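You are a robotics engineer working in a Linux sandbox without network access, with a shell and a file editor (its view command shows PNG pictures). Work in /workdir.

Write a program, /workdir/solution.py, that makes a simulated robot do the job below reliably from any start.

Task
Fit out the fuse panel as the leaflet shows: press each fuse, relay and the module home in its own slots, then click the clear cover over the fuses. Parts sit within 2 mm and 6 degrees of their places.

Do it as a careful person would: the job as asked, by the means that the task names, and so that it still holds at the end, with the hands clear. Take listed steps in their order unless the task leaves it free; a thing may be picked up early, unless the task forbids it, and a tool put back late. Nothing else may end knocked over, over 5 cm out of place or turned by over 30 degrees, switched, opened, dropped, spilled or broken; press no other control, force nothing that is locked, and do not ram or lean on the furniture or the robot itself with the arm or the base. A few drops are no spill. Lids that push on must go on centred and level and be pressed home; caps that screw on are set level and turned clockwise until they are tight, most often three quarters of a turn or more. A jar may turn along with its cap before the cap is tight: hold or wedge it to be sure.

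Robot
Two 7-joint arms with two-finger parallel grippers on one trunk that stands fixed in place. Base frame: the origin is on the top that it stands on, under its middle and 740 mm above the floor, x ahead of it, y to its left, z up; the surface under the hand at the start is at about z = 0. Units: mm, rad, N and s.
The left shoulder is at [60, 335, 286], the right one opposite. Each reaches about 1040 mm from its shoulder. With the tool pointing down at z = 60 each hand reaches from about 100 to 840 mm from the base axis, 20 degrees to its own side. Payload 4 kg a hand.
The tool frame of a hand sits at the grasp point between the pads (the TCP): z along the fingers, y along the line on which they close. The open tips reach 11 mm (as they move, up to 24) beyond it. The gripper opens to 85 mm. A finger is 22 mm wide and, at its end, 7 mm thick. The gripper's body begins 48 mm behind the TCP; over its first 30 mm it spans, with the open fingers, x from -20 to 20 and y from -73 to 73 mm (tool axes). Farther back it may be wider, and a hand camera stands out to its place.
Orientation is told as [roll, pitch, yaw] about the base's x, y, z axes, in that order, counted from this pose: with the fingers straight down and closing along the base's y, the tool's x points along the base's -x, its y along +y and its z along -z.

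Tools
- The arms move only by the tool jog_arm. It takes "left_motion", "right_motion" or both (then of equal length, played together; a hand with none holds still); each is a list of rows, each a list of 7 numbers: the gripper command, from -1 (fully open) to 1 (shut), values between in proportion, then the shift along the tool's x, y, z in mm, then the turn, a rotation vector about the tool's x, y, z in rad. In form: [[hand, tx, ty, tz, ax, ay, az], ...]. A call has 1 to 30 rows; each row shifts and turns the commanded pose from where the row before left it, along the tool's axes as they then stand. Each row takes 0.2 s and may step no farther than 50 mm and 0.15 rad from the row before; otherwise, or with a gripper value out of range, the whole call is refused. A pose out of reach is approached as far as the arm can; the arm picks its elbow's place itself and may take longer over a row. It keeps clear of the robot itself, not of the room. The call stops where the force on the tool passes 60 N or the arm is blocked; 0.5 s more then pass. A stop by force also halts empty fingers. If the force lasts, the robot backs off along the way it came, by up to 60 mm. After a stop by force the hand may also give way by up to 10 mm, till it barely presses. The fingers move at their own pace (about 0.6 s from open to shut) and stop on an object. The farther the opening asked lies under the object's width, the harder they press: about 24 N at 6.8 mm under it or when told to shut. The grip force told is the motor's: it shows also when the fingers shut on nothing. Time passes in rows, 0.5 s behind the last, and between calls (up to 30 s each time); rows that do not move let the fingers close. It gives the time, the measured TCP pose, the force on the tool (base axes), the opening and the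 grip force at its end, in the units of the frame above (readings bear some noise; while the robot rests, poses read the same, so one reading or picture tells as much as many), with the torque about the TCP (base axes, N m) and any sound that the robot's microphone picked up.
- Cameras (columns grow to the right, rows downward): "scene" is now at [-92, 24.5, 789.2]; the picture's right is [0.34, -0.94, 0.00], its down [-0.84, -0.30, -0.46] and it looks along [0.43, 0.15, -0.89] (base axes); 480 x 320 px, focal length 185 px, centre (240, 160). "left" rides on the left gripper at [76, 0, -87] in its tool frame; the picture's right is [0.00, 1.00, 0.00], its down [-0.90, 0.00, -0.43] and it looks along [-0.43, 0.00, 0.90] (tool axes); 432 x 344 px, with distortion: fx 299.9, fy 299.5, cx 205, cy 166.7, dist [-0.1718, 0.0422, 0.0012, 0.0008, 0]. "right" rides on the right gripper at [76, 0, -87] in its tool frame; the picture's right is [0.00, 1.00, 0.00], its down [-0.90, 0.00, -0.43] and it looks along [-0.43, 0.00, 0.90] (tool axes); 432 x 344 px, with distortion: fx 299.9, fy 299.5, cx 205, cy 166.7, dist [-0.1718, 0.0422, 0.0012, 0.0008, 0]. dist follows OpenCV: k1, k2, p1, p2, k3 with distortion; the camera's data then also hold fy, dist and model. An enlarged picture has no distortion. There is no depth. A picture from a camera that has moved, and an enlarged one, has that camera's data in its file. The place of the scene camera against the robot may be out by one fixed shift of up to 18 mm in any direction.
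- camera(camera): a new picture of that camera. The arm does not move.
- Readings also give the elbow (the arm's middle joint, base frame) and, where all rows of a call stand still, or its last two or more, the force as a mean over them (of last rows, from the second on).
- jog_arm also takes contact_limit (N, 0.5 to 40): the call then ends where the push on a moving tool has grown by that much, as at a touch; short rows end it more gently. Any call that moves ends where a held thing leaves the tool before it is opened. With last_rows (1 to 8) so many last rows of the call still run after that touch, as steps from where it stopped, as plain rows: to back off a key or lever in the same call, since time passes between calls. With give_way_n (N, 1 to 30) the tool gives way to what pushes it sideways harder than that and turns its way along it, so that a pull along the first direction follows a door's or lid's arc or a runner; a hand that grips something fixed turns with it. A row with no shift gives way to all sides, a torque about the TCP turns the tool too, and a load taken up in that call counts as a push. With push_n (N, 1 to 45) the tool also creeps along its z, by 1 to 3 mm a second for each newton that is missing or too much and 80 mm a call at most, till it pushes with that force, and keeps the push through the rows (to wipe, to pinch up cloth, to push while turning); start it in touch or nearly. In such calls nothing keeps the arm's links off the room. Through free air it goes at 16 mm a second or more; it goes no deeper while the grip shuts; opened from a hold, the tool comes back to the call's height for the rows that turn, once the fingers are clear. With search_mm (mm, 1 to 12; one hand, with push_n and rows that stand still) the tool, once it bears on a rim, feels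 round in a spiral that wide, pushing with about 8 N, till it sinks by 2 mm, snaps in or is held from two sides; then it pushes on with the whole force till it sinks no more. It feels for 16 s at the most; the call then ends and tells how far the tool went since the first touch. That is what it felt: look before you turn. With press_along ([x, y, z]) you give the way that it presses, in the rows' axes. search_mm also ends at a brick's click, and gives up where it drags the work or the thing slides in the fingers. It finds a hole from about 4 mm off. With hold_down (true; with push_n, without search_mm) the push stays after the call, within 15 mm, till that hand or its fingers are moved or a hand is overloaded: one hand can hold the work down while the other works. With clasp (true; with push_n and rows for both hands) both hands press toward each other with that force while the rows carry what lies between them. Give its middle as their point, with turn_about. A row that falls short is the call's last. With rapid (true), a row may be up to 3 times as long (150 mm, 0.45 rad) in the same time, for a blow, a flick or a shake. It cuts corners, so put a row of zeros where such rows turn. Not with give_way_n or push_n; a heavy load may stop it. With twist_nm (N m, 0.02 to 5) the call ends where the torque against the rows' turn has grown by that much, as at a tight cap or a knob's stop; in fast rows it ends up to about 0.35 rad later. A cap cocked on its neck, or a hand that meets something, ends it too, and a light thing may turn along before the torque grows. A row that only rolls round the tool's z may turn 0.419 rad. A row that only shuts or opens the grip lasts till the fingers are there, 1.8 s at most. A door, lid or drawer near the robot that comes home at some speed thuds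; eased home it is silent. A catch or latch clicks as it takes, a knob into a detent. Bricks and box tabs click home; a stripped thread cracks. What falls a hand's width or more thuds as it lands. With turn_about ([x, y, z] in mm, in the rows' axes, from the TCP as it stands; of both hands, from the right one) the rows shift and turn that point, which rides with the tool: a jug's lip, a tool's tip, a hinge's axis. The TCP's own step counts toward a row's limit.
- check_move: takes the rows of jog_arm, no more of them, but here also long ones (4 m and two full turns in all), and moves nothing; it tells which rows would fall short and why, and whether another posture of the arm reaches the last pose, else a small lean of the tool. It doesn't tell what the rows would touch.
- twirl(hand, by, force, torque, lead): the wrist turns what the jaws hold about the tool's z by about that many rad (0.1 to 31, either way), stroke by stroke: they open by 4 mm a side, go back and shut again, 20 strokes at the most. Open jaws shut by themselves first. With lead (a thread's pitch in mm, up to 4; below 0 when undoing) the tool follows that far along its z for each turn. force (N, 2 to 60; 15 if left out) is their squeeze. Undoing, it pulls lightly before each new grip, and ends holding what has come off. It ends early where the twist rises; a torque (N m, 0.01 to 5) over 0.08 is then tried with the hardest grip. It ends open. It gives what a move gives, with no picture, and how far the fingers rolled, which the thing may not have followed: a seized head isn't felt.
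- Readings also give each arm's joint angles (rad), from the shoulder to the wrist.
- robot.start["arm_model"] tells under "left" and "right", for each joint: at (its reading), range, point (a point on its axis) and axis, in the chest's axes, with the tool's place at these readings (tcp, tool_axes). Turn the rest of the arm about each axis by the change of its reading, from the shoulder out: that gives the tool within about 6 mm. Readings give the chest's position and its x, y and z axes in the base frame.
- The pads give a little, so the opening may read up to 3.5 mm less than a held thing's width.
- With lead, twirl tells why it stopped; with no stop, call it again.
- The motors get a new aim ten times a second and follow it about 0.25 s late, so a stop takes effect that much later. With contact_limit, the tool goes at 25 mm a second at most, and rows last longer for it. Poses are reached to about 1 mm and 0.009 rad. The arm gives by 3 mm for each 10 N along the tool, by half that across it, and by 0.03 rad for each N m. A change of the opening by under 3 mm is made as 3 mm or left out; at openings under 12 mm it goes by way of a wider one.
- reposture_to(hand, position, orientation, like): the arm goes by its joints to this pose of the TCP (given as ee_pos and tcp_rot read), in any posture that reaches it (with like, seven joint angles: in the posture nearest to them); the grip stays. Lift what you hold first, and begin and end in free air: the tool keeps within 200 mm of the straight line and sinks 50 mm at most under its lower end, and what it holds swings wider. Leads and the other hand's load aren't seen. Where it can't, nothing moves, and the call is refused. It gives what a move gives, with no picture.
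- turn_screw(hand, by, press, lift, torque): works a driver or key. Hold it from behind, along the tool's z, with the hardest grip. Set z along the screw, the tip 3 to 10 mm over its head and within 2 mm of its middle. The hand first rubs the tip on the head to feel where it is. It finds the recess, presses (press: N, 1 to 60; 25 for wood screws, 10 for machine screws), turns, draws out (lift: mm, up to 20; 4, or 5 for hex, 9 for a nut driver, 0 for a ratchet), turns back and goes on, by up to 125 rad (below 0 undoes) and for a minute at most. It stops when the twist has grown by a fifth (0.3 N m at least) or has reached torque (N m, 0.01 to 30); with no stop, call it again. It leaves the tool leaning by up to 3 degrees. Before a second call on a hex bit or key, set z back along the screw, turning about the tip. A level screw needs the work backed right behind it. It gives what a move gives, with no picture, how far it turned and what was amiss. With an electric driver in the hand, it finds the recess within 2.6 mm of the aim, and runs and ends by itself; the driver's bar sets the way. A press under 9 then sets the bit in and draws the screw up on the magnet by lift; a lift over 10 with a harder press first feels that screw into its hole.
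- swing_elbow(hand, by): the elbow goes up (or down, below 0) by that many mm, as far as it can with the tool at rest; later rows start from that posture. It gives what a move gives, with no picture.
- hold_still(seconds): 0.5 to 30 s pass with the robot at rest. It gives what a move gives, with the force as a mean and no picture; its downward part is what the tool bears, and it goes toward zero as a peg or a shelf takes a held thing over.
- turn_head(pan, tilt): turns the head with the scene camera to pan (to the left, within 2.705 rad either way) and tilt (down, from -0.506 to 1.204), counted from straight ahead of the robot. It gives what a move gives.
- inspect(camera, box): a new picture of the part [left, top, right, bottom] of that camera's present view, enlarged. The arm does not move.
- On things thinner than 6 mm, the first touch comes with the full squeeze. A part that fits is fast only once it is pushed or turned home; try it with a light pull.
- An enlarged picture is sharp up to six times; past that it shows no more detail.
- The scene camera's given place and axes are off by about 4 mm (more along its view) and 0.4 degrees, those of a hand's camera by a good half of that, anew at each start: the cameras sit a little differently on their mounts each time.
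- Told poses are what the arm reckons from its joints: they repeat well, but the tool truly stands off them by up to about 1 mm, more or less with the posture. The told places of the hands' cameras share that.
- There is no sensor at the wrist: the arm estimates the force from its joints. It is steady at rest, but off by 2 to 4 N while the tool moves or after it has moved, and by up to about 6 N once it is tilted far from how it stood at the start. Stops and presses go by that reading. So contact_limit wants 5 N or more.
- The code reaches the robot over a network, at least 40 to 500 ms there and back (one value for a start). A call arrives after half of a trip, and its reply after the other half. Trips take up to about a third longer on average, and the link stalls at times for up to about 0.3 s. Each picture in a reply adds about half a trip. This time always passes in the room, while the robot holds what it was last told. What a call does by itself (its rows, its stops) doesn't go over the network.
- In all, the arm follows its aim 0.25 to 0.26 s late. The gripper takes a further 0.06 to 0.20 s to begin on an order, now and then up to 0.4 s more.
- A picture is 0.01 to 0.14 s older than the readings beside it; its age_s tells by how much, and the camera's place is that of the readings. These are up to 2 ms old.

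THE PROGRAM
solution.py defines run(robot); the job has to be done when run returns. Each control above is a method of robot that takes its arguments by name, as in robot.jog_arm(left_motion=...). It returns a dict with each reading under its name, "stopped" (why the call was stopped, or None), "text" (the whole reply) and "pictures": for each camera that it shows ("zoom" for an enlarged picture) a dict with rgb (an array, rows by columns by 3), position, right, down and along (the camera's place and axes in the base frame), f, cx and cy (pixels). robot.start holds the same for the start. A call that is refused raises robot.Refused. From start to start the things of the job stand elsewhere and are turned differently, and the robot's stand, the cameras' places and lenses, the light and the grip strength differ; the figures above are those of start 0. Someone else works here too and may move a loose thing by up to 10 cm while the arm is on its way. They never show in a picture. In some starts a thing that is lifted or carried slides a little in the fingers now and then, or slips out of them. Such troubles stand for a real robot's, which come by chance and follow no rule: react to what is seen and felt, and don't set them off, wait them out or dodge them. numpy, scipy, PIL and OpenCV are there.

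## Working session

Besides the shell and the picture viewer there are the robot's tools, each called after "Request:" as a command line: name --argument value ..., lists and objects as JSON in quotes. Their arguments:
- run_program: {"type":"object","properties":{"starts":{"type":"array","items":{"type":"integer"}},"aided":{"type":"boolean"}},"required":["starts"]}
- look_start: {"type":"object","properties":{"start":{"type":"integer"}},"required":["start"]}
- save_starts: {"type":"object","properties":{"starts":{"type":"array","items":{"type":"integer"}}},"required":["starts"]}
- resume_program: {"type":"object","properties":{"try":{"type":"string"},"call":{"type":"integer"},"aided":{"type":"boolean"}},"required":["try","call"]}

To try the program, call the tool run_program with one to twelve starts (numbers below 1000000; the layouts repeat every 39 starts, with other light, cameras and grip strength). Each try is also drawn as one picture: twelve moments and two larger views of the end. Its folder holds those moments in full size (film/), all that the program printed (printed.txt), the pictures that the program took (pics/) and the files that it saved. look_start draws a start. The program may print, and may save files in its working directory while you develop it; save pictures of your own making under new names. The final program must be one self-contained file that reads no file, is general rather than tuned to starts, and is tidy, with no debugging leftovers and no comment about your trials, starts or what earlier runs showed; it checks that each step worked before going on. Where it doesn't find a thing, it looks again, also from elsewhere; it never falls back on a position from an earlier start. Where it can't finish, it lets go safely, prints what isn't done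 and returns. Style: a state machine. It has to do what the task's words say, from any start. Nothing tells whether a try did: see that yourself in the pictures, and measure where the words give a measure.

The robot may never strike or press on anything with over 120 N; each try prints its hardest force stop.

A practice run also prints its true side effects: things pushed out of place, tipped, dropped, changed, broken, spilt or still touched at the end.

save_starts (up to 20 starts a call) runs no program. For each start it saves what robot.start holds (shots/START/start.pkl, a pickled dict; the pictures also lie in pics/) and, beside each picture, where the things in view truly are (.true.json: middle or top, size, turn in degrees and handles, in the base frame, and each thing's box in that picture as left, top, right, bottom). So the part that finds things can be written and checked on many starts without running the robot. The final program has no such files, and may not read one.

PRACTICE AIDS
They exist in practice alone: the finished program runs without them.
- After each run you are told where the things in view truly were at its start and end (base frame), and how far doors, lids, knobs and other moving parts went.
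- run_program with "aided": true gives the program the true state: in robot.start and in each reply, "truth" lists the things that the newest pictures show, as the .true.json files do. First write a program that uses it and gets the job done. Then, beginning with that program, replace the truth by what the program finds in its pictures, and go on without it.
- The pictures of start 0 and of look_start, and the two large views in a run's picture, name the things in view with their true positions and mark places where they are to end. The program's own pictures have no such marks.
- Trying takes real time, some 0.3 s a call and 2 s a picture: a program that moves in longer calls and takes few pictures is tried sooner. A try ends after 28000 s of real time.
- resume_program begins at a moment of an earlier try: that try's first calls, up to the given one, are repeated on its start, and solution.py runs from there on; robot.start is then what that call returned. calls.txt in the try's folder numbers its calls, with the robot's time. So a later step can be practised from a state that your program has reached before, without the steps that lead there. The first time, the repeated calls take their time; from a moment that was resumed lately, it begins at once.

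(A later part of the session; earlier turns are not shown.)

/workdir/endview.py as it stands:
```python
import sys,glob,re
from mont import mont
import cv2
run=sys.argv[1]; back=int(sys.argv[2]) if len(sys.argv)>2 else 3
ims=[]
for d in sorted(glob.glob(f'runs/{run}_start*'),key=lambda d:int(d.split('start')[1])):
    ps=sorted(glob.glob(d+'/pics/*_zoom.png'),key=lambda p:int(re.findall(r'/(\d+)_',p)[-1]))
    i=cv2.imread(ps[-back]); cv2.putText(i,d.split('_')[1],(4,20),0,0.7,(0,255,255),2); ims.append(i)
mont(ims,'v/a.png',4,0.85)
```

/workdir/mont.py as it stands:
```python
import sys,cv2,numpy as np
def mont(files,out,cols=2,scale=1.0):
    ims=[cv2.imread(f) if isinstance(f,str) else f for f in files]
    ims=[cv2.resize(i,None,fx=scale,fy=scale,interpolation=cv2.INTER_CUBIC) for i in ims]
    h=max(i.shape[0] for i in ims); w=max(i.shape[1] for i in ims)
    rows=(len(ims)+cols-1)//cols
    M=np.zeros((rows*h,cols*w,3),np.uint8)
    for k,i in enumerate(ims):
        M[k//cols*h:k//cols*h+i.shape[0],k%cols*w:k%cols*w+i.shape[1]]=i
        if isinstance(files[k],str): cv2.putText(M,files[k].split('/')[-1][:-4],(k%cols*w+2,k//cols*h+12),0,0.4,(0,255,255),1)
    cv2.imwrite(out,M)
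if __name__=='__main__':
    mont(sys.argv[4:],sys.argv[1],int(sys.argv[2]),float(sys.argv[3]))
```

Request:
run_program --starts '[300,303,311,318,325,332,339,347,354,361,369,376]'

```text
start 300: the program ran to its end; ended at 1263 s after 847 calls; force stops 0; side effects: none; picture: runs/055_start300/film.png
truly, at the start (base frame, mm): orange fuse middle [359.0, 411.0, 2.0], turned -21.0 degrees; blue fuse middle [406.0, 461.0, 2.0], turned -102.0 degrees; purple fuse middle [505.0, 228.0, 2.0], turned -55.0 degrees; black relay middle [248.0, -75.0, 14.0], turned -109.0 degrees; blue relay middle [390.0, 217.0, 14.0], turned 74.0 degrees; black relay middle [455.0, 23.0, 14.0], turned 31.0 degrees; flasher relay middle [75.0, 143.0, 15.0], turned 55.0 degrees; ignition module middle [448.0, 155.0, 12.0], turned 81.0 degrees; fuse cover middle [415.0, 309.0, 18.0], turned 124.0 degrees; ignition holder middle [377.0, 48.0, 7.0], turned -90.0 degrees; relay holder middle [264.0, 38.0, 7.0], turned -90.0 degrees; fuse holder middle [268.0, 433.0, 7.0], turned -90.0 degrees; fuse panel leaflet middle [624.0, 218.0, 133.0], turned -91.0 degrees; red banded input gear middle [312.0, -152.0, 10.0], turned -90.0 degrees; input shaft middle [442.0, -225.0, 59.0], turned -90.0 degrees; yellow banded input gear middle [357.0, -217.0, 10.0], turned -90.0 degrees
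truly, at the end (base frame, mm): orange fuse middle [260.0, 283.0, 32.0], turned 90.0 degrees; blue fuse middle [234.0, 283.0, 32.0], turned 90.0 degrees; purple fuse middle [234.0, 256.0, 32.0], turned -90.0 degrees; black relay middle [307.0, 310.0, 30.0], turned -90.0 degrees; blue relay middle [307.0, 264.0, 30.0], turned -90.0 degrees; black relay middle [307.0, 218.0, 30.0], turned -90.0 degrees; flasher relay middle [307.0, 168.0, 34.0], turned -90.0 degrees; ignition module middle [249.0, 182.0, 39.0], turned -90.0 degrees; fuse cover middle [245.0, 283.0, 40.0], turned 90.0 degrees; blue banded output gear middle [267.0, -607.0, 10.0], turned -90.0 degrees; white banded output gear middle [372.0, -617.0, 10.0], turned -90.0 degrees; fuse holder middle [268.0, 433.0, 7.0], turned -90.0 degrees; yellow banded output gear middle [272.0, -712.0, 10.0], turned -90.0 degrees; bearing plate middle [462.0, -636.0, 6.0], turned -90.0 degrees; large knurled nut middle [432.0, -367.0, 8.0], turned 180.0 degrees; output shaft middle [442.0, -279.0, 59.0], turned -90.0 degrees
purple fuse (TAIL 3): the right hand did not get where it was sent (stopped in row 6 (right hand): the held thing left the tool; the commanded pose is now the measured one)
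The fuse panel is fitted out.

start 303: the program ran to its end; ended at 1424 s after 914 calls; force stops 0; side effects: none; picture: runs/055_start303/film.png
truly, at the start (base frame, mm): red fuse middle [383.0, 128.0, 2.0], turned 166.0 degrees; yellow fuse middle [370.0, 37.0, 2.0], turned -81.0 degrees; blue fuse middle [427.0, 313.0, 2.0], turned 72.0 degrees; black relay middle [431.0, 44.0, 14.0], turned 104.0 degrees; blue relay middle [101.0, -82.0, 14.0], turned -131.0 degrees; black relay middle [438.0, -56.0, 14.0], turned 85.0 degrees; flasher relay middle [257.0, -25.0, 26.0], turned -74.0 degrees; ignition module middle [416.0, 219.0, 12.0], turned 49.0 degrees; fuse cover middle [393.0, 446.0, 18.0], turned 74.0 degrees; ignition holder middle [377.0, -52.0, 7.0], turned -90.0 degrees; fuse panel leaflet middle [604.0, 173.0, 133.0], turned -91.0 degrees; input shaft middle [442.0, -325.0, 59.0], turned -90.0 degrees; red banded input gear middle [312.0, -252.0, 10.0], turned -90.0 degrees; output shaft middle [442.0, -379.0, 59.0], turned -90.0 degrees; yellow banded input gear middle [357.0, -317.0, 10.0], turned -90.0 degrees; relay holder middle [237.0, -62.0, 7.0], turned -74.0 degrees
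truly, at the end (base frame, mm): red fuse middle [260.0, 210.0, 32.0], turned 90.0 degrees; orange fuse middle [260.0, 183.0, 32.0], turned 90.0 degrees; blue fuse middle [234.0, 183.0, 32.0], turned 90.0 degrees; black relay middle [307.0, 118.0, 30.0], turned -90.0 degrees; blue relay middle [307.0, 164.0, 30.0], turned -90.0 degrees; black relay middle [307.0, 210.0, 30.0], turned -90.0 degrees; flasher relay middle [307.0, 68.0, 34.0], turned -90.0 degrees; ignition module middle [249.0, 82.0, 39.0], turned -90.0 degrees; fuse cover middle [245.0, 183.0, 40.0], turned 90.0 degrees; output shaft middle [442.0, -379.0, 59.0], turned -90.0 degrees; blue banded output gear middle [267.0, -707.0, 10.0], turned -90.0 degrees; large knurled nut middle [432.0, -467.0, 8.0], turned -180.0 degrees; white banded output gear middle [372.0, -717.0, 10.0], turned -90.0 degrees; ball bearing middle [347.0, -397.0, 5.0], turned -90.0 degrees; ball bearing middle [272.0, -397.0, 5.0], turned -90.0 degrees; input shaft middle [442.0, -325.0, 59.0], turned -90.0 degrees
green fuse (MAIN 30): the part is no longer there
green fuse (MAIN 30): the right hand did not get where it was sent (None)
The fuse panel is fitted out.

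start 311: the program ran to its end; ended at 1658 s after 1067 calls; force stops 0; side effects: none; picture: runs/055_start311/film.png
truly, at the start (base frame, mm): red fuse middle [467.0, 322.0, 2.0], turned 12.0 degrees; orange fuse middle [373.0, 672.0, 2.0], turned -160.0 degrees; green fuse middle [123.0, 693.0, 2.0], turned 77.0 degrees; yellow fuse middle [427.0, 469.0, 2.0], turned -4.0 degrees; blue fuse middle [198.0, 415.0, 2.0], turned -52.0 degrees; purple fuse middle [86.0, 515.0, 2.0], turned 103.0 degrees; black relay middle [221.0, 116.0, 14.0], turned 161.0 degrees; blue relay middle [414.0, 343.0, 14.0], turned 84.0 degrees; black relay middle [173.0, 251.0, 14.0], turned -117.0 degrees; flasher relay middle [146.0, 603.0, 15.0], turned -105.0 degrees; ignition module middle [93.0, 132.0, 12.0], turned -165.0 degrees; fuse cover middle [225.0, 754.0, 18.0], turned -50.0 degrees; input shaft middle [442.0, -25.0, 59.0], turned -90.0 degrees; output shaft middle [442.0, -79.0, 59.0], turned -90.0 degrees; yellow banded input gear middle [357.0, -17.0, 10.0], turned -90.0 degrees; shaft block middle [442.0, -52.0, 12.0], turned -90.0 degrees
truly, at the end (base frame, mm): orange fuse middle [260.0, 483.0, 32.0], turned 90.0 degrees; green fuse middle [260.0, 456.0, 32.0], turned 90.0 degrees; yellow fuse middle [234.0, 510.0, 32.0], turned 90.0 degrees; blue fuse middle [234.0, 483.0, 32.0], turned 90.0 degrees; purple fuse middle [234.0, 456.0, 32.0], turned 90.0 degrees; black relay middle [307.0, 418.0, 30.0], turned -90.0 degrees; blue relay middle [307.0, 464.0, 30.0], turned -89.0 degrees; black relay middle [307.0, 510.0, 30.0], turned -90.0 degrees; flasher relay middle [307.0, 368.0, 34.0], turned -90.0 degrees; ignition module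 middle [249.0, 382.0, 39.0], turned -90.0 degrees; fuse cover middle [245.0, 483.0, 40.0], turned -90.0 degrees; yellow banded output gear middle [272.0, -512.0, 10.0], turned -90.0 degrees; fuse holder middle [268.0, 633.0, 7.0], turned -90.0 degrees; white banded output gear middle [372.0, -417.0, 10.0], turned -90.0 degrees; blue banded output gear middle [267.0, -407.0, 10.0], turned -90.0 degrees; bearing plate middle [462.0, -436.0, 6.0], turned -90.0 degrees
orange fuse (DIAL 5): the left hand did not get where it was sent (stopped in row 16 (left hand): the held thing left the tool; the commanded pose is now the measured one)
orange fuse (DIAL 5): the left hand did not get where it was sent (stopped in row 20 (left hand): the held thing left the tool; the commanded pose is now the measured one)
yellow fuse (FAN 20): the right hand did not get where it was sent (stopped in row 10 (right hand): the held thing left the tool; the commanded pose is now the measured one)
yellow fuse (FAN 20): the right hand did not get where it was sent (stopped in row 12 (right hand): the held thing left the tool; the commanded pose is now the measured one)
blue fuse (IGN 15): the left hand did not get where it was sent (stopped in row 4 (left hand): the held thing left the tool; the commanded pose is now the measured one)
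black relay (START): the right hand did not get where it was sent (stopped in row 2 (right hand): the held thing left the tool; the commanded pose is now the measured one)
black relay (START): the part did not come up with the hand
The fuse panel is fitted out.

start 318: the program ran to its end; ended at 1138 s after 715 calls; force stops 0; side effects: none; picture: runs/055_start318/film.png
truly, at the start (base frame, mm): red fuse middle [244.0, 668.0, 2.0], turned 35.0 degrees; orange fuse middle [406.0, 345.0, 2.0], turned -131.0 degrees; green fuse middle [96.0, 591.0, 2.0], turned -52.0 degrees; yellow fuse middle [356.0, 530.0, 2.0], turned 107.0 degrees; blue fuse middle [148.0, 440.0, 2.0], turned 34.0 degrees; purple fuse middle [74.0, 450.0, 2.0], turned -1.0 degrees; black relay middle [446.0, 149.0, 14.0], turned 54.0 degrees; blue relay middle [177.0, 89.0, 14.0], turned 81.0 degrees; black relay middle [376.0, 63.0, 14.0], turned 150.0 degrees; flasher relay middle [462.0, 256.0, 15.0], turned 103.0 degrees; ignition module middle [405.0, 249.0, 12.0], turned -75.0 degrees; fuse cover middle [388.0, 450.0, 18.0], turned 99.0 degrees; ignition holder middle [377.0, 148.0, 7.0], turned -90.0 degrees; red banded input gear middle [312.0, -52.0, 10.0], turned -90.0 degrees; relay holder middle [264.0, 138.0, 7.0], turned -90.0 degrees; input shaft middle [442.0, -125.0, 59.0], turned -90.0 degrees
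truly, at the end (base frame, mm): red fuse middle [260.0, 410.0, 32.0], turned 90.0 degrees; orange fuse middle [260.0, 383.0, 32.0], turned 90.0 degrees; green fuse middle [260.0, 356.0, 32.0], turned 90.0 degrees; yellow fuse middle [234.0, 410.0, 32.0], turned 90.0 degrees; blue fuse middle [234.0, 383.0, 32.0], turned 90.0 degrees; purple fuse middle [234.0, 355.0, 32.0], turned 90.0 degrees; black relay middle [307.0, 318.0, 30.0], turned -91.0 degrees; blue relay middle [307.0, 364.0, 30.0], turned -90.0 degrees; black relay middle [307.0, 410.0, 30.0], turned -90.0 degrees; flasher relay middle [307.0, 268.0, 34.0], turned -89.0 degrees; ignition module middle [249.0, 282.0, 39.0], turned -90.0 degrees; fuse cover middle [245.0, 383.0, 40.0], turned 90.0 degrees; fuse holder middle [268.0, 533.0, 7.0], turned -90.0 degrees; yellow banded output gear middle [272.0, -612.0, 10.0], turned -90.0 degrees; blue banded output gear middle [267.0, -507.0, 10.0], turned -90.0 degrees; white banded output gear middle [372.0, -517.0, 10.0], turned -90.0 degrees
The fuse panel is fitted out.

start 325: the program ran to its end; ended at 1049 s after 738 calls; force stops 0; side effects: none; picture: runs/055_start325/film.png
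truly, at the start (base frame, mm): red fuse middle [301.0, 628.0, 2.0], turned -21.0 degrees; orange fuse middle [363.0, 455.0, 2.0], turned 128.0 degrees; yellow fuse middle [436.0, 463.0, 2.0], turned -156.0 degrees; blue fuse middle [436.0, 519.0, 2.0], turned -136.0 degrees; black relay middle [171.0, 125.0, 14.0], turned -162.0 degrees; blue relay middle [430.0, 245.0, 14.0], turned 174.0 degrees; black relay middle [345.0, 24.0, 14.0], turned -152.0 degrees; flasher relay middle [366.0, 219.0, 15.0], turned -57.0 degrees; ignition module middle [44.0, 174.0, 12.0], turned 111.0 degrees; fuse cover middle [442.0, 393.0, 18.0], turned -91.0 degrees; ignition holder middle [377.0, 148.0, 7.0], turned -90.0 degrees; input shaft middle [442.0, -125.0, 59.0], turned -90.0 degrees; red banded input gear middle [312.0, -52.0, 10.0], turned -90.0 degrees; relay holder middle [264.0, 138.0, 7.0], turned -90.0 degrees; yellow banded input gear middle [357.0, -117.0, 10.0], turned -90.0 degrees; output shaft middle [442.0, -179.0, 59.0], turned -90.0 degrees
truly, at the end (base frame, mm): red fuse middle [260.0, 410.0, 32.0], turned 90.0 degrees; orange fuse middle [260.0, 383.0, 32.0], turned 90.0 degrees; yellow fuse middle [234.0, 410.0, 32.0], turned 90.0 degrees; blue fuse middle [234.0, 383.0, 32.0], turned 90.0 degrees; black relay middle [307.0, 318.0, 30.0], turned -90.0 degrees; blue relay middle [307.0, 364.0, 30.0], turned -89.0 degrees; black relay middle [307.0, 410.0, 30.0], turned -90.0 degrees; flasher relay middle [307.0, 268.0, 34.0], turned -91.0 degrees; ignition module middle [249.0, 282.0, 39.0], turned -90.0 degrees; fuse cover middle [245.0, 383.0, 40.0], turned -90.0 degrees; fuse holder middle [268.0, 533.0, 7.0], turned -90.0 degrees; yellow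 banded output gear middle [272.0, -612.0, 10.0], turned -90.0 degrees; blue banded output gear middle [267.0, -507.0, 10.0], turned -90.0 degrees; white banded output gear middle [372.0, -517.0, 10.0], turned -90.0 degrees; bearing plate middle [462.0, -536.0, 6.0], turned -90.0 degrees; fuse panel leaflet middle [607.0, 420.0, 133.0], turned -96.0 degrees
The fuse panel is fitted out.

start 332: the program ran to its end; ended at 1264 s after 898 calls; force stops 0; side effects: none; picture: runs/055_start332/film.png
truly, at the start (base frame, mm): red fuse middle [363.0, 463.0, 2.0], turned -100.0 degrees; blue fuse middle [363.0, 95.0, 2.0], turned 122.0 degrees; black relay middle [246.0, -166.0, 14.0], turned 8.0 degrees; blue relay middle [333.0, -195.0, 14.0], turned 3.0 degrees; black relay middle [406.0, 25.0, 14.0], turned 156.0 degrees; flasher relay middle [445.0, 154.0, 15.0], turned -108.0 degrees; ignition module middle [444.0, -39.0, 12.0], turned -93.0 degrees; fuse cover middle [424.0, 259.0, 18.0], turned -89.0 degrees; fuse panel leaflet middle [593.0, 170.0, 133.0], turned -89.0 degrees; ignition holder middle [377.0, -52.0, 7.0], turned -90.0 degrees; relay holder middle [264.0, -62.0, 7.0], turned -90.0 degrees; fuse holder middle [268.0, 333.0, 7.0], turned -90.0 degrees; red scrap tray middle [265.0, 855.0, 13.0], turned -90.0 degrees; red banded input gear middle [312.0, -252.0, 10.0], turned -90.0 degrees
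truly, at the end (base frame, mm): red fuse middle [260.0, 210.0, 32.0], turned 90.0 degrees; black relay middle [307.0, 118.0, 30.0], turned -90.0 degrees; blue relay middle [307.0, 164.0, 30.0], turned -90.0 degrees; black relay middle [307.0, 210.0, 30.0], turned -91.0 degrees; flasher relay middle [307.0, 68.0, 34.0], turned -90.0 degrees; ignition module middle [249.0, 82.0, 39.0], turned -90.0 degrees; fuse cover middle [245.0, 183.0, 40.0], turned 90.0 degrees; output shaft middle [442.0, -379.0, 59.0], turned -90.0 degrees; blue banded output gear middle [267.0, -707.0, 10.0], turned -90.0 degrees; large knurled nut middle [432.0, -467.0, 8.0], turned -180.0 degrees; white banded output gear middle [372.0, -717.0, 10.0], turned -90.0 degrees; ball bearing middle [347.0, -397.0, 5.0], turned -90.0 degrees; ball bearing middle [272.0, -397.0, 5.0], turned -90.0 degrees; input shaft middle [442.0, -325.0, 59.0], turned -90.0 degrees; gearbox leaflet middle [631.0, -542.0, 133.0], turned -90.0 degrees; bearing plate middle [462.0, -736.0, 6.0], turned -90.0 degrees
orange fuse (DIAL 5): the fingers met something
blue fuse (IGN 15): the part is no longer there
The fuse panel is fitted out.

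start 339: the program ran to its end; ended at 1209 s after 743 calls; force stops 0; side effects: none; picture: runs/055_start339/film.png
truly, at the start (base frame, mm): orange fuse middle [359.0, 411.0, 2.0], turned -21.0 degrees; blue fuse middle [406.0, 461.0, 2.0], turned -102.0 degrees; purple fuse middle [505.0, 228.0, 2.0], turned -55.0 degrees; black relay middle [248.0, -75.0, 14.0], turned -109.0 degrees; blue relay middle [390.0, 217.0, 14.0], turned 74.0 degrees; black relay middle [455.0, 23.0, 14.0], turned 31.0 degrees; flasher relay middle [75.0, 143.0, 15.0], turned 55.0 degrees; ignition module middle [448.0, 155.0, 12.0], turned 81.0 degrees; fuse cover middle [415.0, 309.0, 18.0], turned 124.0 degrees; ignition holder middle [377.0, 48.0, 7.0], turned -90.0 degrees; relay holder middle [264.0, 38.0, 7.0], turned -90.0 degrees; red banded input gear middle [312.0, -152.0, 10.0], turned -90.0 degrees; fuse panel leaflet middle [624.0, 218.0, 133.0], turned -91.0 degrees; input shaft middle [442.0, -225.0, 59.0], turned -90.0 degrees; yellow banded input gear middle [357.0, -217.0, 10.0], turned -90.0 degrees; fuse holder middle [268.0, 433.0, 7.0], turned -90.0 degrees
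truly, at the end (base frame, mm): orange fuse middle [260.0, 283.0, 32.0], turned 90.0 degrees; blue fuse middle [234.0, 283.0, 32.0], turned 90.0 degrees; purple fuse middle [234.0, 256.0, 32.0], turned 90.0 degrees; black relay middle [307.0, 310.0, 30.0], turned -90.0 degrees; blue relay middle [307.0, 264.0, 30.0], turned -91.0 degrees; black relay middle [307.0, 218.0, 30.0], turned -90.0 degrees; flasher relay middle [307.0, 168.0, 34.0], turned -90.0 degrees; ignition module middle [249.0, 182.0, 39.0], turned -90.0 degrees; fuse cover middle [245.0, 283.0, 40.0], turned 90.0 degrees; blue banded output gear middle [267.0, -607.0, 10.0], turned -90.0 degrees; white banded output gear middle [372.0, -617.0, 10.0], turned -90.0 degrees; fuse holder middle [268.0, 433.0, 7.0], turned -90.0 degrees; yellow banded output gear middle [272.0, -712.0, 10.0], turned -90.0 degrees; bearing plate middle [462.0, -636.0, 6.0], turned -90.0 degrees; large knurled nut middle [432.0, -367.0, 8.0], turned 180.0 degrees; output shaft middle [442.0, -279.0, 59.0], turned -90.0 degrees
ignition module: the part is no longer there
The fuse panel is fitted out.

start 347: the program ran to its end; ended at 1523 s after 952 calls; force stops 0; side effects: none; picture: runs/055_start347/film.png
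truly, at the start (base frame, mm): orange fuse middle [445.0, 56.0, 2.0], turned -130.0 degrees; green fuse middle [431.0, 131.0, 2.0], turned 55.0 degrees; yellow fuse middle [359.0, 218.0, 2.0], turned -139.0 degrees; black relay middle [113.0, -213.0, 14.0], turned 135.0 degrees; blue relay middle [80.0, 43.0, 14.0], turned 28.0 degrees; black relay middle [371.0, 27.0, 14.0], turned 42.0 degrees; flasher relay middle [213.0, -246.0, 15.0], turned -85.0 degrees; ignition module middle [327.0, -205.0, 12.0], turned -102.0 degrees; fuse cover middle [384.0, 310.0, 18.0], turned 36.0 degrees; fuse panel leaflet middle [585.0, 47.0, 133.0], turned -91.0 degrees; input shaft middle [392.0, -375.0, 59.0], turned -90.0 degrees; output shaft middle [392.0, -429.0, 59.0], turned -90.0 degrees; shaft block middle [392.0, -402.0, 12.0], turned -90.0 degrees; yellow banded input gear middle [307.0, -367.0, 10.0], turned -90.0 degrees; red banded input gear middle [262.0, -302.0, 10.0], turned -90.0 degrees; ignition holder middle [327.0, -102.0, 7.0], turned -90.0 degrees
truly, at the end (base frame, mm): red fuse middle [210.0, 160.0, 32.0], turned -90.0 degrees; orange fuse middle [210.0, 133.0, 32.0], turned 90.0 degrees; green fuse middle [210.0, 106.0, 32.0], turned -90.0 degrees; yellow fuse middle [184.0, 160.0, 32.0], turned 90.0 degrees; blue fuse middle [184.0, 133.0, 32.0], turned 90.0 degrees; black relay middle [257.0, 68.0, 30.0], turned -90.0 degrees; blue relay middle [257.0, 114.0, 30.0], turned -91.0 degrees; black relay middle [257.0, 160.0, 30.0], turned -90.0 degrees; flasher relay middle [257.0, 18.0, 34.0], turned -90.0 degrees; ignition module middle [199.0, 32.0, 39.0], turned -90.0 degrees; fuse cover middle [195.0, 133.0, 40.0], turned 90.0 degrees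; output shaft middle [392.0, -429.0, 59.0], turned -90.0 degrees; large knurled nut middle [382.0, -517.0, 8.0], turned 180.0 degrees; input shaft middle [392.0, -375.0, 59.0], turned -90.0 degrees; ball bearing middle [297.0, -447.0, 5.0], turned -90.0 degrees; ball bearing middle [222.0, -447.0, 5.0], turned -90.0 degrees
red fuse (LAMP 10): the left hand did not get where it was sent (stopped in row 11 (left hand): the held thing left the tool; the commanded pose is now the measured one)
green fuse (MAIN 30): the right hand did not get where it was sent (stopped in row 16 (right hand): the held thing left the tool; the commanded pose is now the measured one)
purple fuse (TAIL 3): the right hand did not get where it was sent (stopped in row 27 (right hand): the held thing left the tool; the commanded pose is now the measured one)
purple fuse (TAIL 3): the right hand did not get where it was sent (stopped in row 4 (right hand): the held thing left the tool; the commanded pose is now the measured one)
purple fuse (TAIL 3): too little of the part stands out of the fingers
black relay (HORN): the left hand did not get where it was sent (stopped in row 5 (left hand): the held thing left the tool; the commanded pose is now the measured one)
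The fuse panel is fitted out.

start 354: the program ran to its end; ended at 1005 s after 766 calls; force stops 0; side effects: none; picture: runs/055_start354/film.png
truly, at the start (base frame, mm): orange fuse middle [413.0, 431.0, 2.0], turned 16.0 degrees; purple fuse middle [374.0, 573.0, 2.0], turned -71.0 degrees; black relay middle [444.0, 160.0, 14.0], turned 45.0 degrees; blue relay middle [429.0, 257.0, 14.0], turned -146.0 degrees; black relay middle [441.0, 95.0, 14.0], turned 78.0 degrees; flasher relay middle [142.0, 115.0, 15.0], turned 77.0 degrees; ignition module middle [429.0, 342.0, 12.0], turned 102.0 degrees; fuse cover middle [431.0, 601.0, 18.0], turned 114.0 degrees; ignition holder middle [377.0, 148.0, 7.0], turned -90.0 degrees; input shaft middle [442.0, -125.0, 59.0], turned -90.0 degrees; fuse panel leaflet middle [616.0, 352.0, 133.0], turned -92.0 degrees; relay holder middle [264.0, 138.0, 7.0], turned -90.0 degrees; red banded input gear middle [312.0, -52.0, 10.0], turned -90.0 degrees; fuse holder middle [268.0, 533.0, 7.0], turned -90.0 degrees; output shaft middle [442.0, -179.0, 59.0], turned -90.0 degrees; yellow banded input gear middle [357.0, -117.0, 10.0], turned -90.0 degrees
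truly, at the end (base frame, mm): orange fuse middle [260.0, 383.0, 32.0], turned 90.0 degrees; green fuse middle [260.0, 356.0, 32.0], turned 90.0 degrees; purple fuse middle [234.0, 356.0, 32.0], turned 90.0 degrees; black relay middle [307.0, 318.0, 30.0], turned -90.0 degrees; blue relay middle [307.0, 364.0, 30.0], turned -90.0 degrees; black relay middle [307.0, 410.0, 30.0], turned -90.0 degrees; flasher relay middle [307.0, 268.0, 34.0], turned -91.0 degrees; ignition module middle [249.0, 282.0, 39.0], turned -90.0 degrees; fuse cover middle [245.0, 383.0, 40.0], turned -90.0 degrees; yellow banded output gear middle [272.0, -612.0, 10.0], turned -90.0 degrees; fuse holder middle [268.0, 533.0, 7.0], turned -90.0 degrees; blue banded output gear middle [267.0, -507.0, 10.0], turned -90.0 degrees; white banded output gear middle [372.0, -517.0, 10.0], turned -90.0 degrees; bearing plate middle [462.0, -536.0, 6.0], turned -90.0 degrees
blue fuse (IGN 15): the left hand did not get where it was sent (stopped in row 16 (left hand): the held thing left the tool; the commanded pose is now the measured one)
The fuse panel is fitted out.

start 361: the program ran to its end; ended at 1215 s after 839 calls; force stops 0; side effects: none; picture: runs/055_start361/film.png
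truly, at the start (base frame, mm): yellow fuse middle [386.0, 340.0, 2.0], turned 65.0 degrees; purple fuse middle [305.0, 442.0, 2.0], turned 5.0 degrees; black relay middle [135.0, -67.0, 14.0], turned -107.0 degrees; blue relay middle [365.0, -175.0, 14.0], turned -68.0 degrees; black relay middle [134.0, -173.0, 14.0], turned -87.0 degrees; flasher relay middle [413.0, 37.0, 15.0], turned -74.0 degrees; ignition module middle [441.0, 127.0, 12.0], turned -41.0 degrees; fuse cover middle [389.0, 229.0, 18.0], turned -165.0 degrees; ignition holder middle [377.0, -52.0, 7.0], turned -90.0 degrees; relay holder middle [264.0, -62.0, 7.0], turned -90.0 degrees; fuse holder middle [268.0, 333.0, 7.0], turned -90.0 degrees; fuse panel leaflet middle [612.0, 233.0, 133.0], turned -86.0 degrees; red banded input gear middle [312.0, -252.0, 10.0], turned -90.0 degrees; input shaft middle [442.0, -325.0, 59.0], turned -90.0 degrees; yellow banded input gear middle [357.0, -317.0, 10.0], turned -90.0 degrees; output shaft middle [442.0, -379.0, 59.0], turned -90.0 degrees
truly, at the end (base frame, mm): red fuse middle [260.0, 210.0, 32.0], turned -90.0 degrees; orange fuse middle [260.0, 183.0, 32.0], turned 90.0 degrees; yellow fuse middle [234.0, 210.0, 32.0], turned 90.0 degrees; blue fuse middle [234.0, 183.0, 32.0], turned -90.0 degrees; purple fuse middle [234.0, 156.0, 32.0], turned 90.0 degrees; black relay middle [307.0, 210.0, 30.0], turned -90.0 degrees; blue relay middle [307.0, 164.0, 30.0], turned -90.0 degrees; black relay middle [307.0, 118.0, 30.0], turned -90.0 degrees; flasher relay middle [307.0, 68.0, 34.0], turned -90.0 degrees; ignition module middle [249.0, 82.0, 39.0], turned -90.0 degrees; fuse cover middle [245.0, 183.0, 40.0], turned 90.0 degrees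; output shaft middle [442.0, -379.0, 59.0], turned -90.0 degrees; blue banded output gear middle [267.0, -707.0, 10.0], turned -90.0 degrees; large knurled nut middle [432.0, -467.0, 8.0], turned -180.0 degrees; white banded output gear middle [372.0, -717.0, 10.0], turned -90.0 degrees; ball bearing middle [347.0, -397.0, 5.0], turned -90.0 degrees
red fuse (LAMP 10): the left hand did not get where it was sent (stopped in row 23 (left hand): the held thing left the tool; the commanded pose is now the measured one)
green fuse (MAIN 30): the right hand did not get where it was sent (stopped in row 8 (right hand): the held thing left the tool; the commanded pose is now the measured one)
blue fuse (IGN 15): the right hand did not get where it was sent (stopped in row 9 (right hand): the held thing left the tool; the commanded pose is now the measured one)
The fuse panel is fitted out.

start 369: the program ran to its end; ended at 3348 s after 2793 calls; force stops 0; side effects: fuse orange on the floor; picture: runs/055_start369/film.png
truly, at the start (base frame, mm): green fuse middle [382.0, 461.0, 2.0], turned 134.0 degrees; yellow fuse middle [461.0, 42.0, 2.0], turned -141.0 degrees; purple fuse middle [426.0, 196.0, 2.0], turned -116.0 degrees; black relay middle [378.0, 151.0, 14.0], turned 41.0 degrees; blue relay middle [440.0, 109.0, 14.0], turned 75.0 degrees; black relay middle [243.0, -194.0, 14.0], turned -159.0 degrees; ignition module middle [393.0, -173.0, 12.0], turned -66.0 degrees; fuse cover middle [444.0, 384.0, 18.0], turned 166.0 degrees; ignition holder middle [377.0, -52.0, 7.0], turned -90.0 degrees; fuse panel leaflet middle [604.0, 85.0, 133.0], turned -97.0 degrees; relay holder middle [264.0, -62.0, 7.0], turned -90.0 degrees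; input shaft middle [442.0, -325.0, 59.0], turned -90.0 degrees; red banded input gear middle [312.0, -252.0, 10.0], turned -90.0 degrees; yellow banded input gear middle [357.0, -317.0, 10.0], turned -90.0 degrees; output shaft middle [442.0, -379.0, 59.0], turned -90.0 degrees; shaft block middle [442.0, -352.0, 12.0], turned -90.0 degrees
truly, at the end (base frame, mm): green fuse middle [260.0, 156.0, 32.0], turned 90.0 degrees; yellow fuse middle [234.0, 210.0, 32.0], turned 90.0 degrees; purple fuse middle [234.0, 156.0, 32.0], turned 90.0 degrees; black relay middle [307.0, 210.0, 30.0], turned -90.0 degrees; blue relay middle [307.0, 164.0, 30.0], turned -90.0 degrees; black relay middle [307.0, 118.0, 30.0], turned -91.0 degrees; flasher relay middle [307.0, 68.0, 34.0], turned -90.0 degrees; ignition module middle [249.0, 82.0, 39.0], turned -90.0 degrees; fuse cover middle [444.0, 384.0, 18.0], turned 166.0 degrees; output shaft middle [442.0, -379.0, 59.0], turned -90.0 degrees; blue banded output gear middle [267.0, -707.0, 10.0], turned -90.0 degrees; large knurled nut middle [432.0, -467.0, 8.0], turned -180.0 degrees; white banded output gear middle [372.0, -717.0, 10.0], turned -90.0 degrees; ball bearing middle [347.0, -397.0, 5.0], turned -90.0 degrees; ball bearing middle [272.0, -397.0, 5.0], turned -90.0 degrees; input shaft middle [442.0, -325.0, 59.0], turned -90.0 degrees
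orange fuse (DIAL 5): the right hand did not get where it was sent (None)
orange fuse (DIAL 5): the right hand did not get where it was sent (None)
orange fuse (DIAL 5): the part is no longer there
orange fuse (DIAL 5): the part is nowhere to be seen
orange fuse (DIAL 5): the part is nowhere to be seen
blue fuse (IGN 15): the part is no longer there
orange fuse (DIAL 5): the part is nowhere to be seen
orange fuse (DIAL 5): the part is no longer there
orange fuse (DIAL 5): the part is nowhere to be seen
Not done: orange fuse (DIAL 5), fuse cover

start 376: the program ran to its end; ended at 1102 s after 738 calls; force stops 0; side effects: none; picture: runs/055_start376/film.png
truly, at the start (base frame, mm): red fuse middle [409.0, 216.0, 2.0], turned 85.0 degrees; blue fuse middle [365.0, 397.0, 2.0], turned 149.0 degrees; purple fuse middle [422.0, 165.0, 2.0], turned -123.0 degrees; black relay middle [131.0, -92.0, 14.0], turned 166.0 degrees; blue relay middle [457.0, -99.0, 14.0], turned -39.0 degrees; black relay middle [90.0, 117.0, 14.0], turned 49.0 degrees; flasher relay middle [368.0, -169.0, 15.0], turned -178.0 degrees; ignition module middle [299.0, -166.0, 12.0], turned 113.0 degrees; fuse cover middle [414.0, 67.0, 18.0], turned -125.0 degrees; ignition holder middle [377.0, -52.0, 7.0], turned -90.0 degrees; relay holder middle [264.0, -62.0, 7.0], turned -90.0 degrees; fuse panel leaflet middle [607.0, 74.0, 133.0], turned -93.0 degrees; red banded input gear middle [312.0, -252.0, 10.0], turned -90.0 degrees; input shaft middle [442.0, -325.0, 59.0], turned -90.0 degrees; yellow banded input gear middle [357.0, -317.0, 10.0], turned -90.0 degrees; fuse holder middle [268.0, 333.0, 7.0], turned -90.0 degrees
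truly, at the end (base frame, mm): red fuse middle [260.0, 210.0, 32.0], turned 90.0 degrees; orange fuse middle [260.0, 183.0, 32.0], turned 90.0 degrees; blue fuse middle [234.0, 183.0, 32.0], turned 90.0 degrees; purple fuse middle [234.0, 156.0, 32.0], turned 90.0 degrees; black relay middle [307.0, 118.0, 30.0], turned -90.0 degrees; blue relay middle [307.0, 164.0, 30.0], turned -90.0 degrees; black relay middle [307.0, 210.0, 30.0], turned -90.0 degrees; flasher relay middle [307.0, 68.0, 34.0], turned -89.0 degrees; ignition module middle [249.0, 82.0, 39.0], turned -90.0 degrees; fuse cover middle [245.0, 183.0, 40.0], turned 90.0 degrees; output shaft middle [442.0, -379.0, 59.0], turned -90.0 degrees; blue banded output gear middle [267.0, -707.0, 10.0], turned -90.0 degrees; large knurled nut middle [432.0, -467.0, 8.0], turned 180.0 degrees; white banded output gear middle [372.0, -717.0, 10.0], turned -90.0 degrees; ball bearing middle [347.0, -397.0, 5.0], turned -90.0 degrees; ball bearing middle [272.0, -397.0, 5.0], turned -90.0 degrees
orange fuse (DIAL 5): the part is no longer there
The fuse panel is fitted out.
```

```bash
cd /workdir && cp solution.py sol_v3.py && python endview.py 055 3; ls runs/055_start369; cat runs/055_start369/printed.txt; grep -n "" runs/055_start369/calls.txt | head -5
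```

```text
calls.txt
film
film.png
pics
printed.txt
solution.py
orange fuse (DIAL 5): the right hand did not get where it was sent (None)
orange fuse (DIAL 5): the right hand did not get where it was sent (None)
orange fuse (DIAL 5): the part is no longer there
orange fuse (DIAL 5): the part is nowhere to be seen
orange fuse (DIAL 5): the part is nowhere to be seen
blue fuse (IGN 15): the part is no longer there
orange fuse (DIAL 5): the part is nowhere to be seen
orange fuse (DIAL 5): the part is no longer there
orange fuse (DIAL 5): the part is nowhere to be seen
Not done: orange fuse (DIAL 5), fuse cover
1:1 4.3 s jog_arm
2:2 5.3 s jog_arm
3:3 5.4 s inspect
4:4 6.5 s jog_arm
5:5 6.5 s inspect
```

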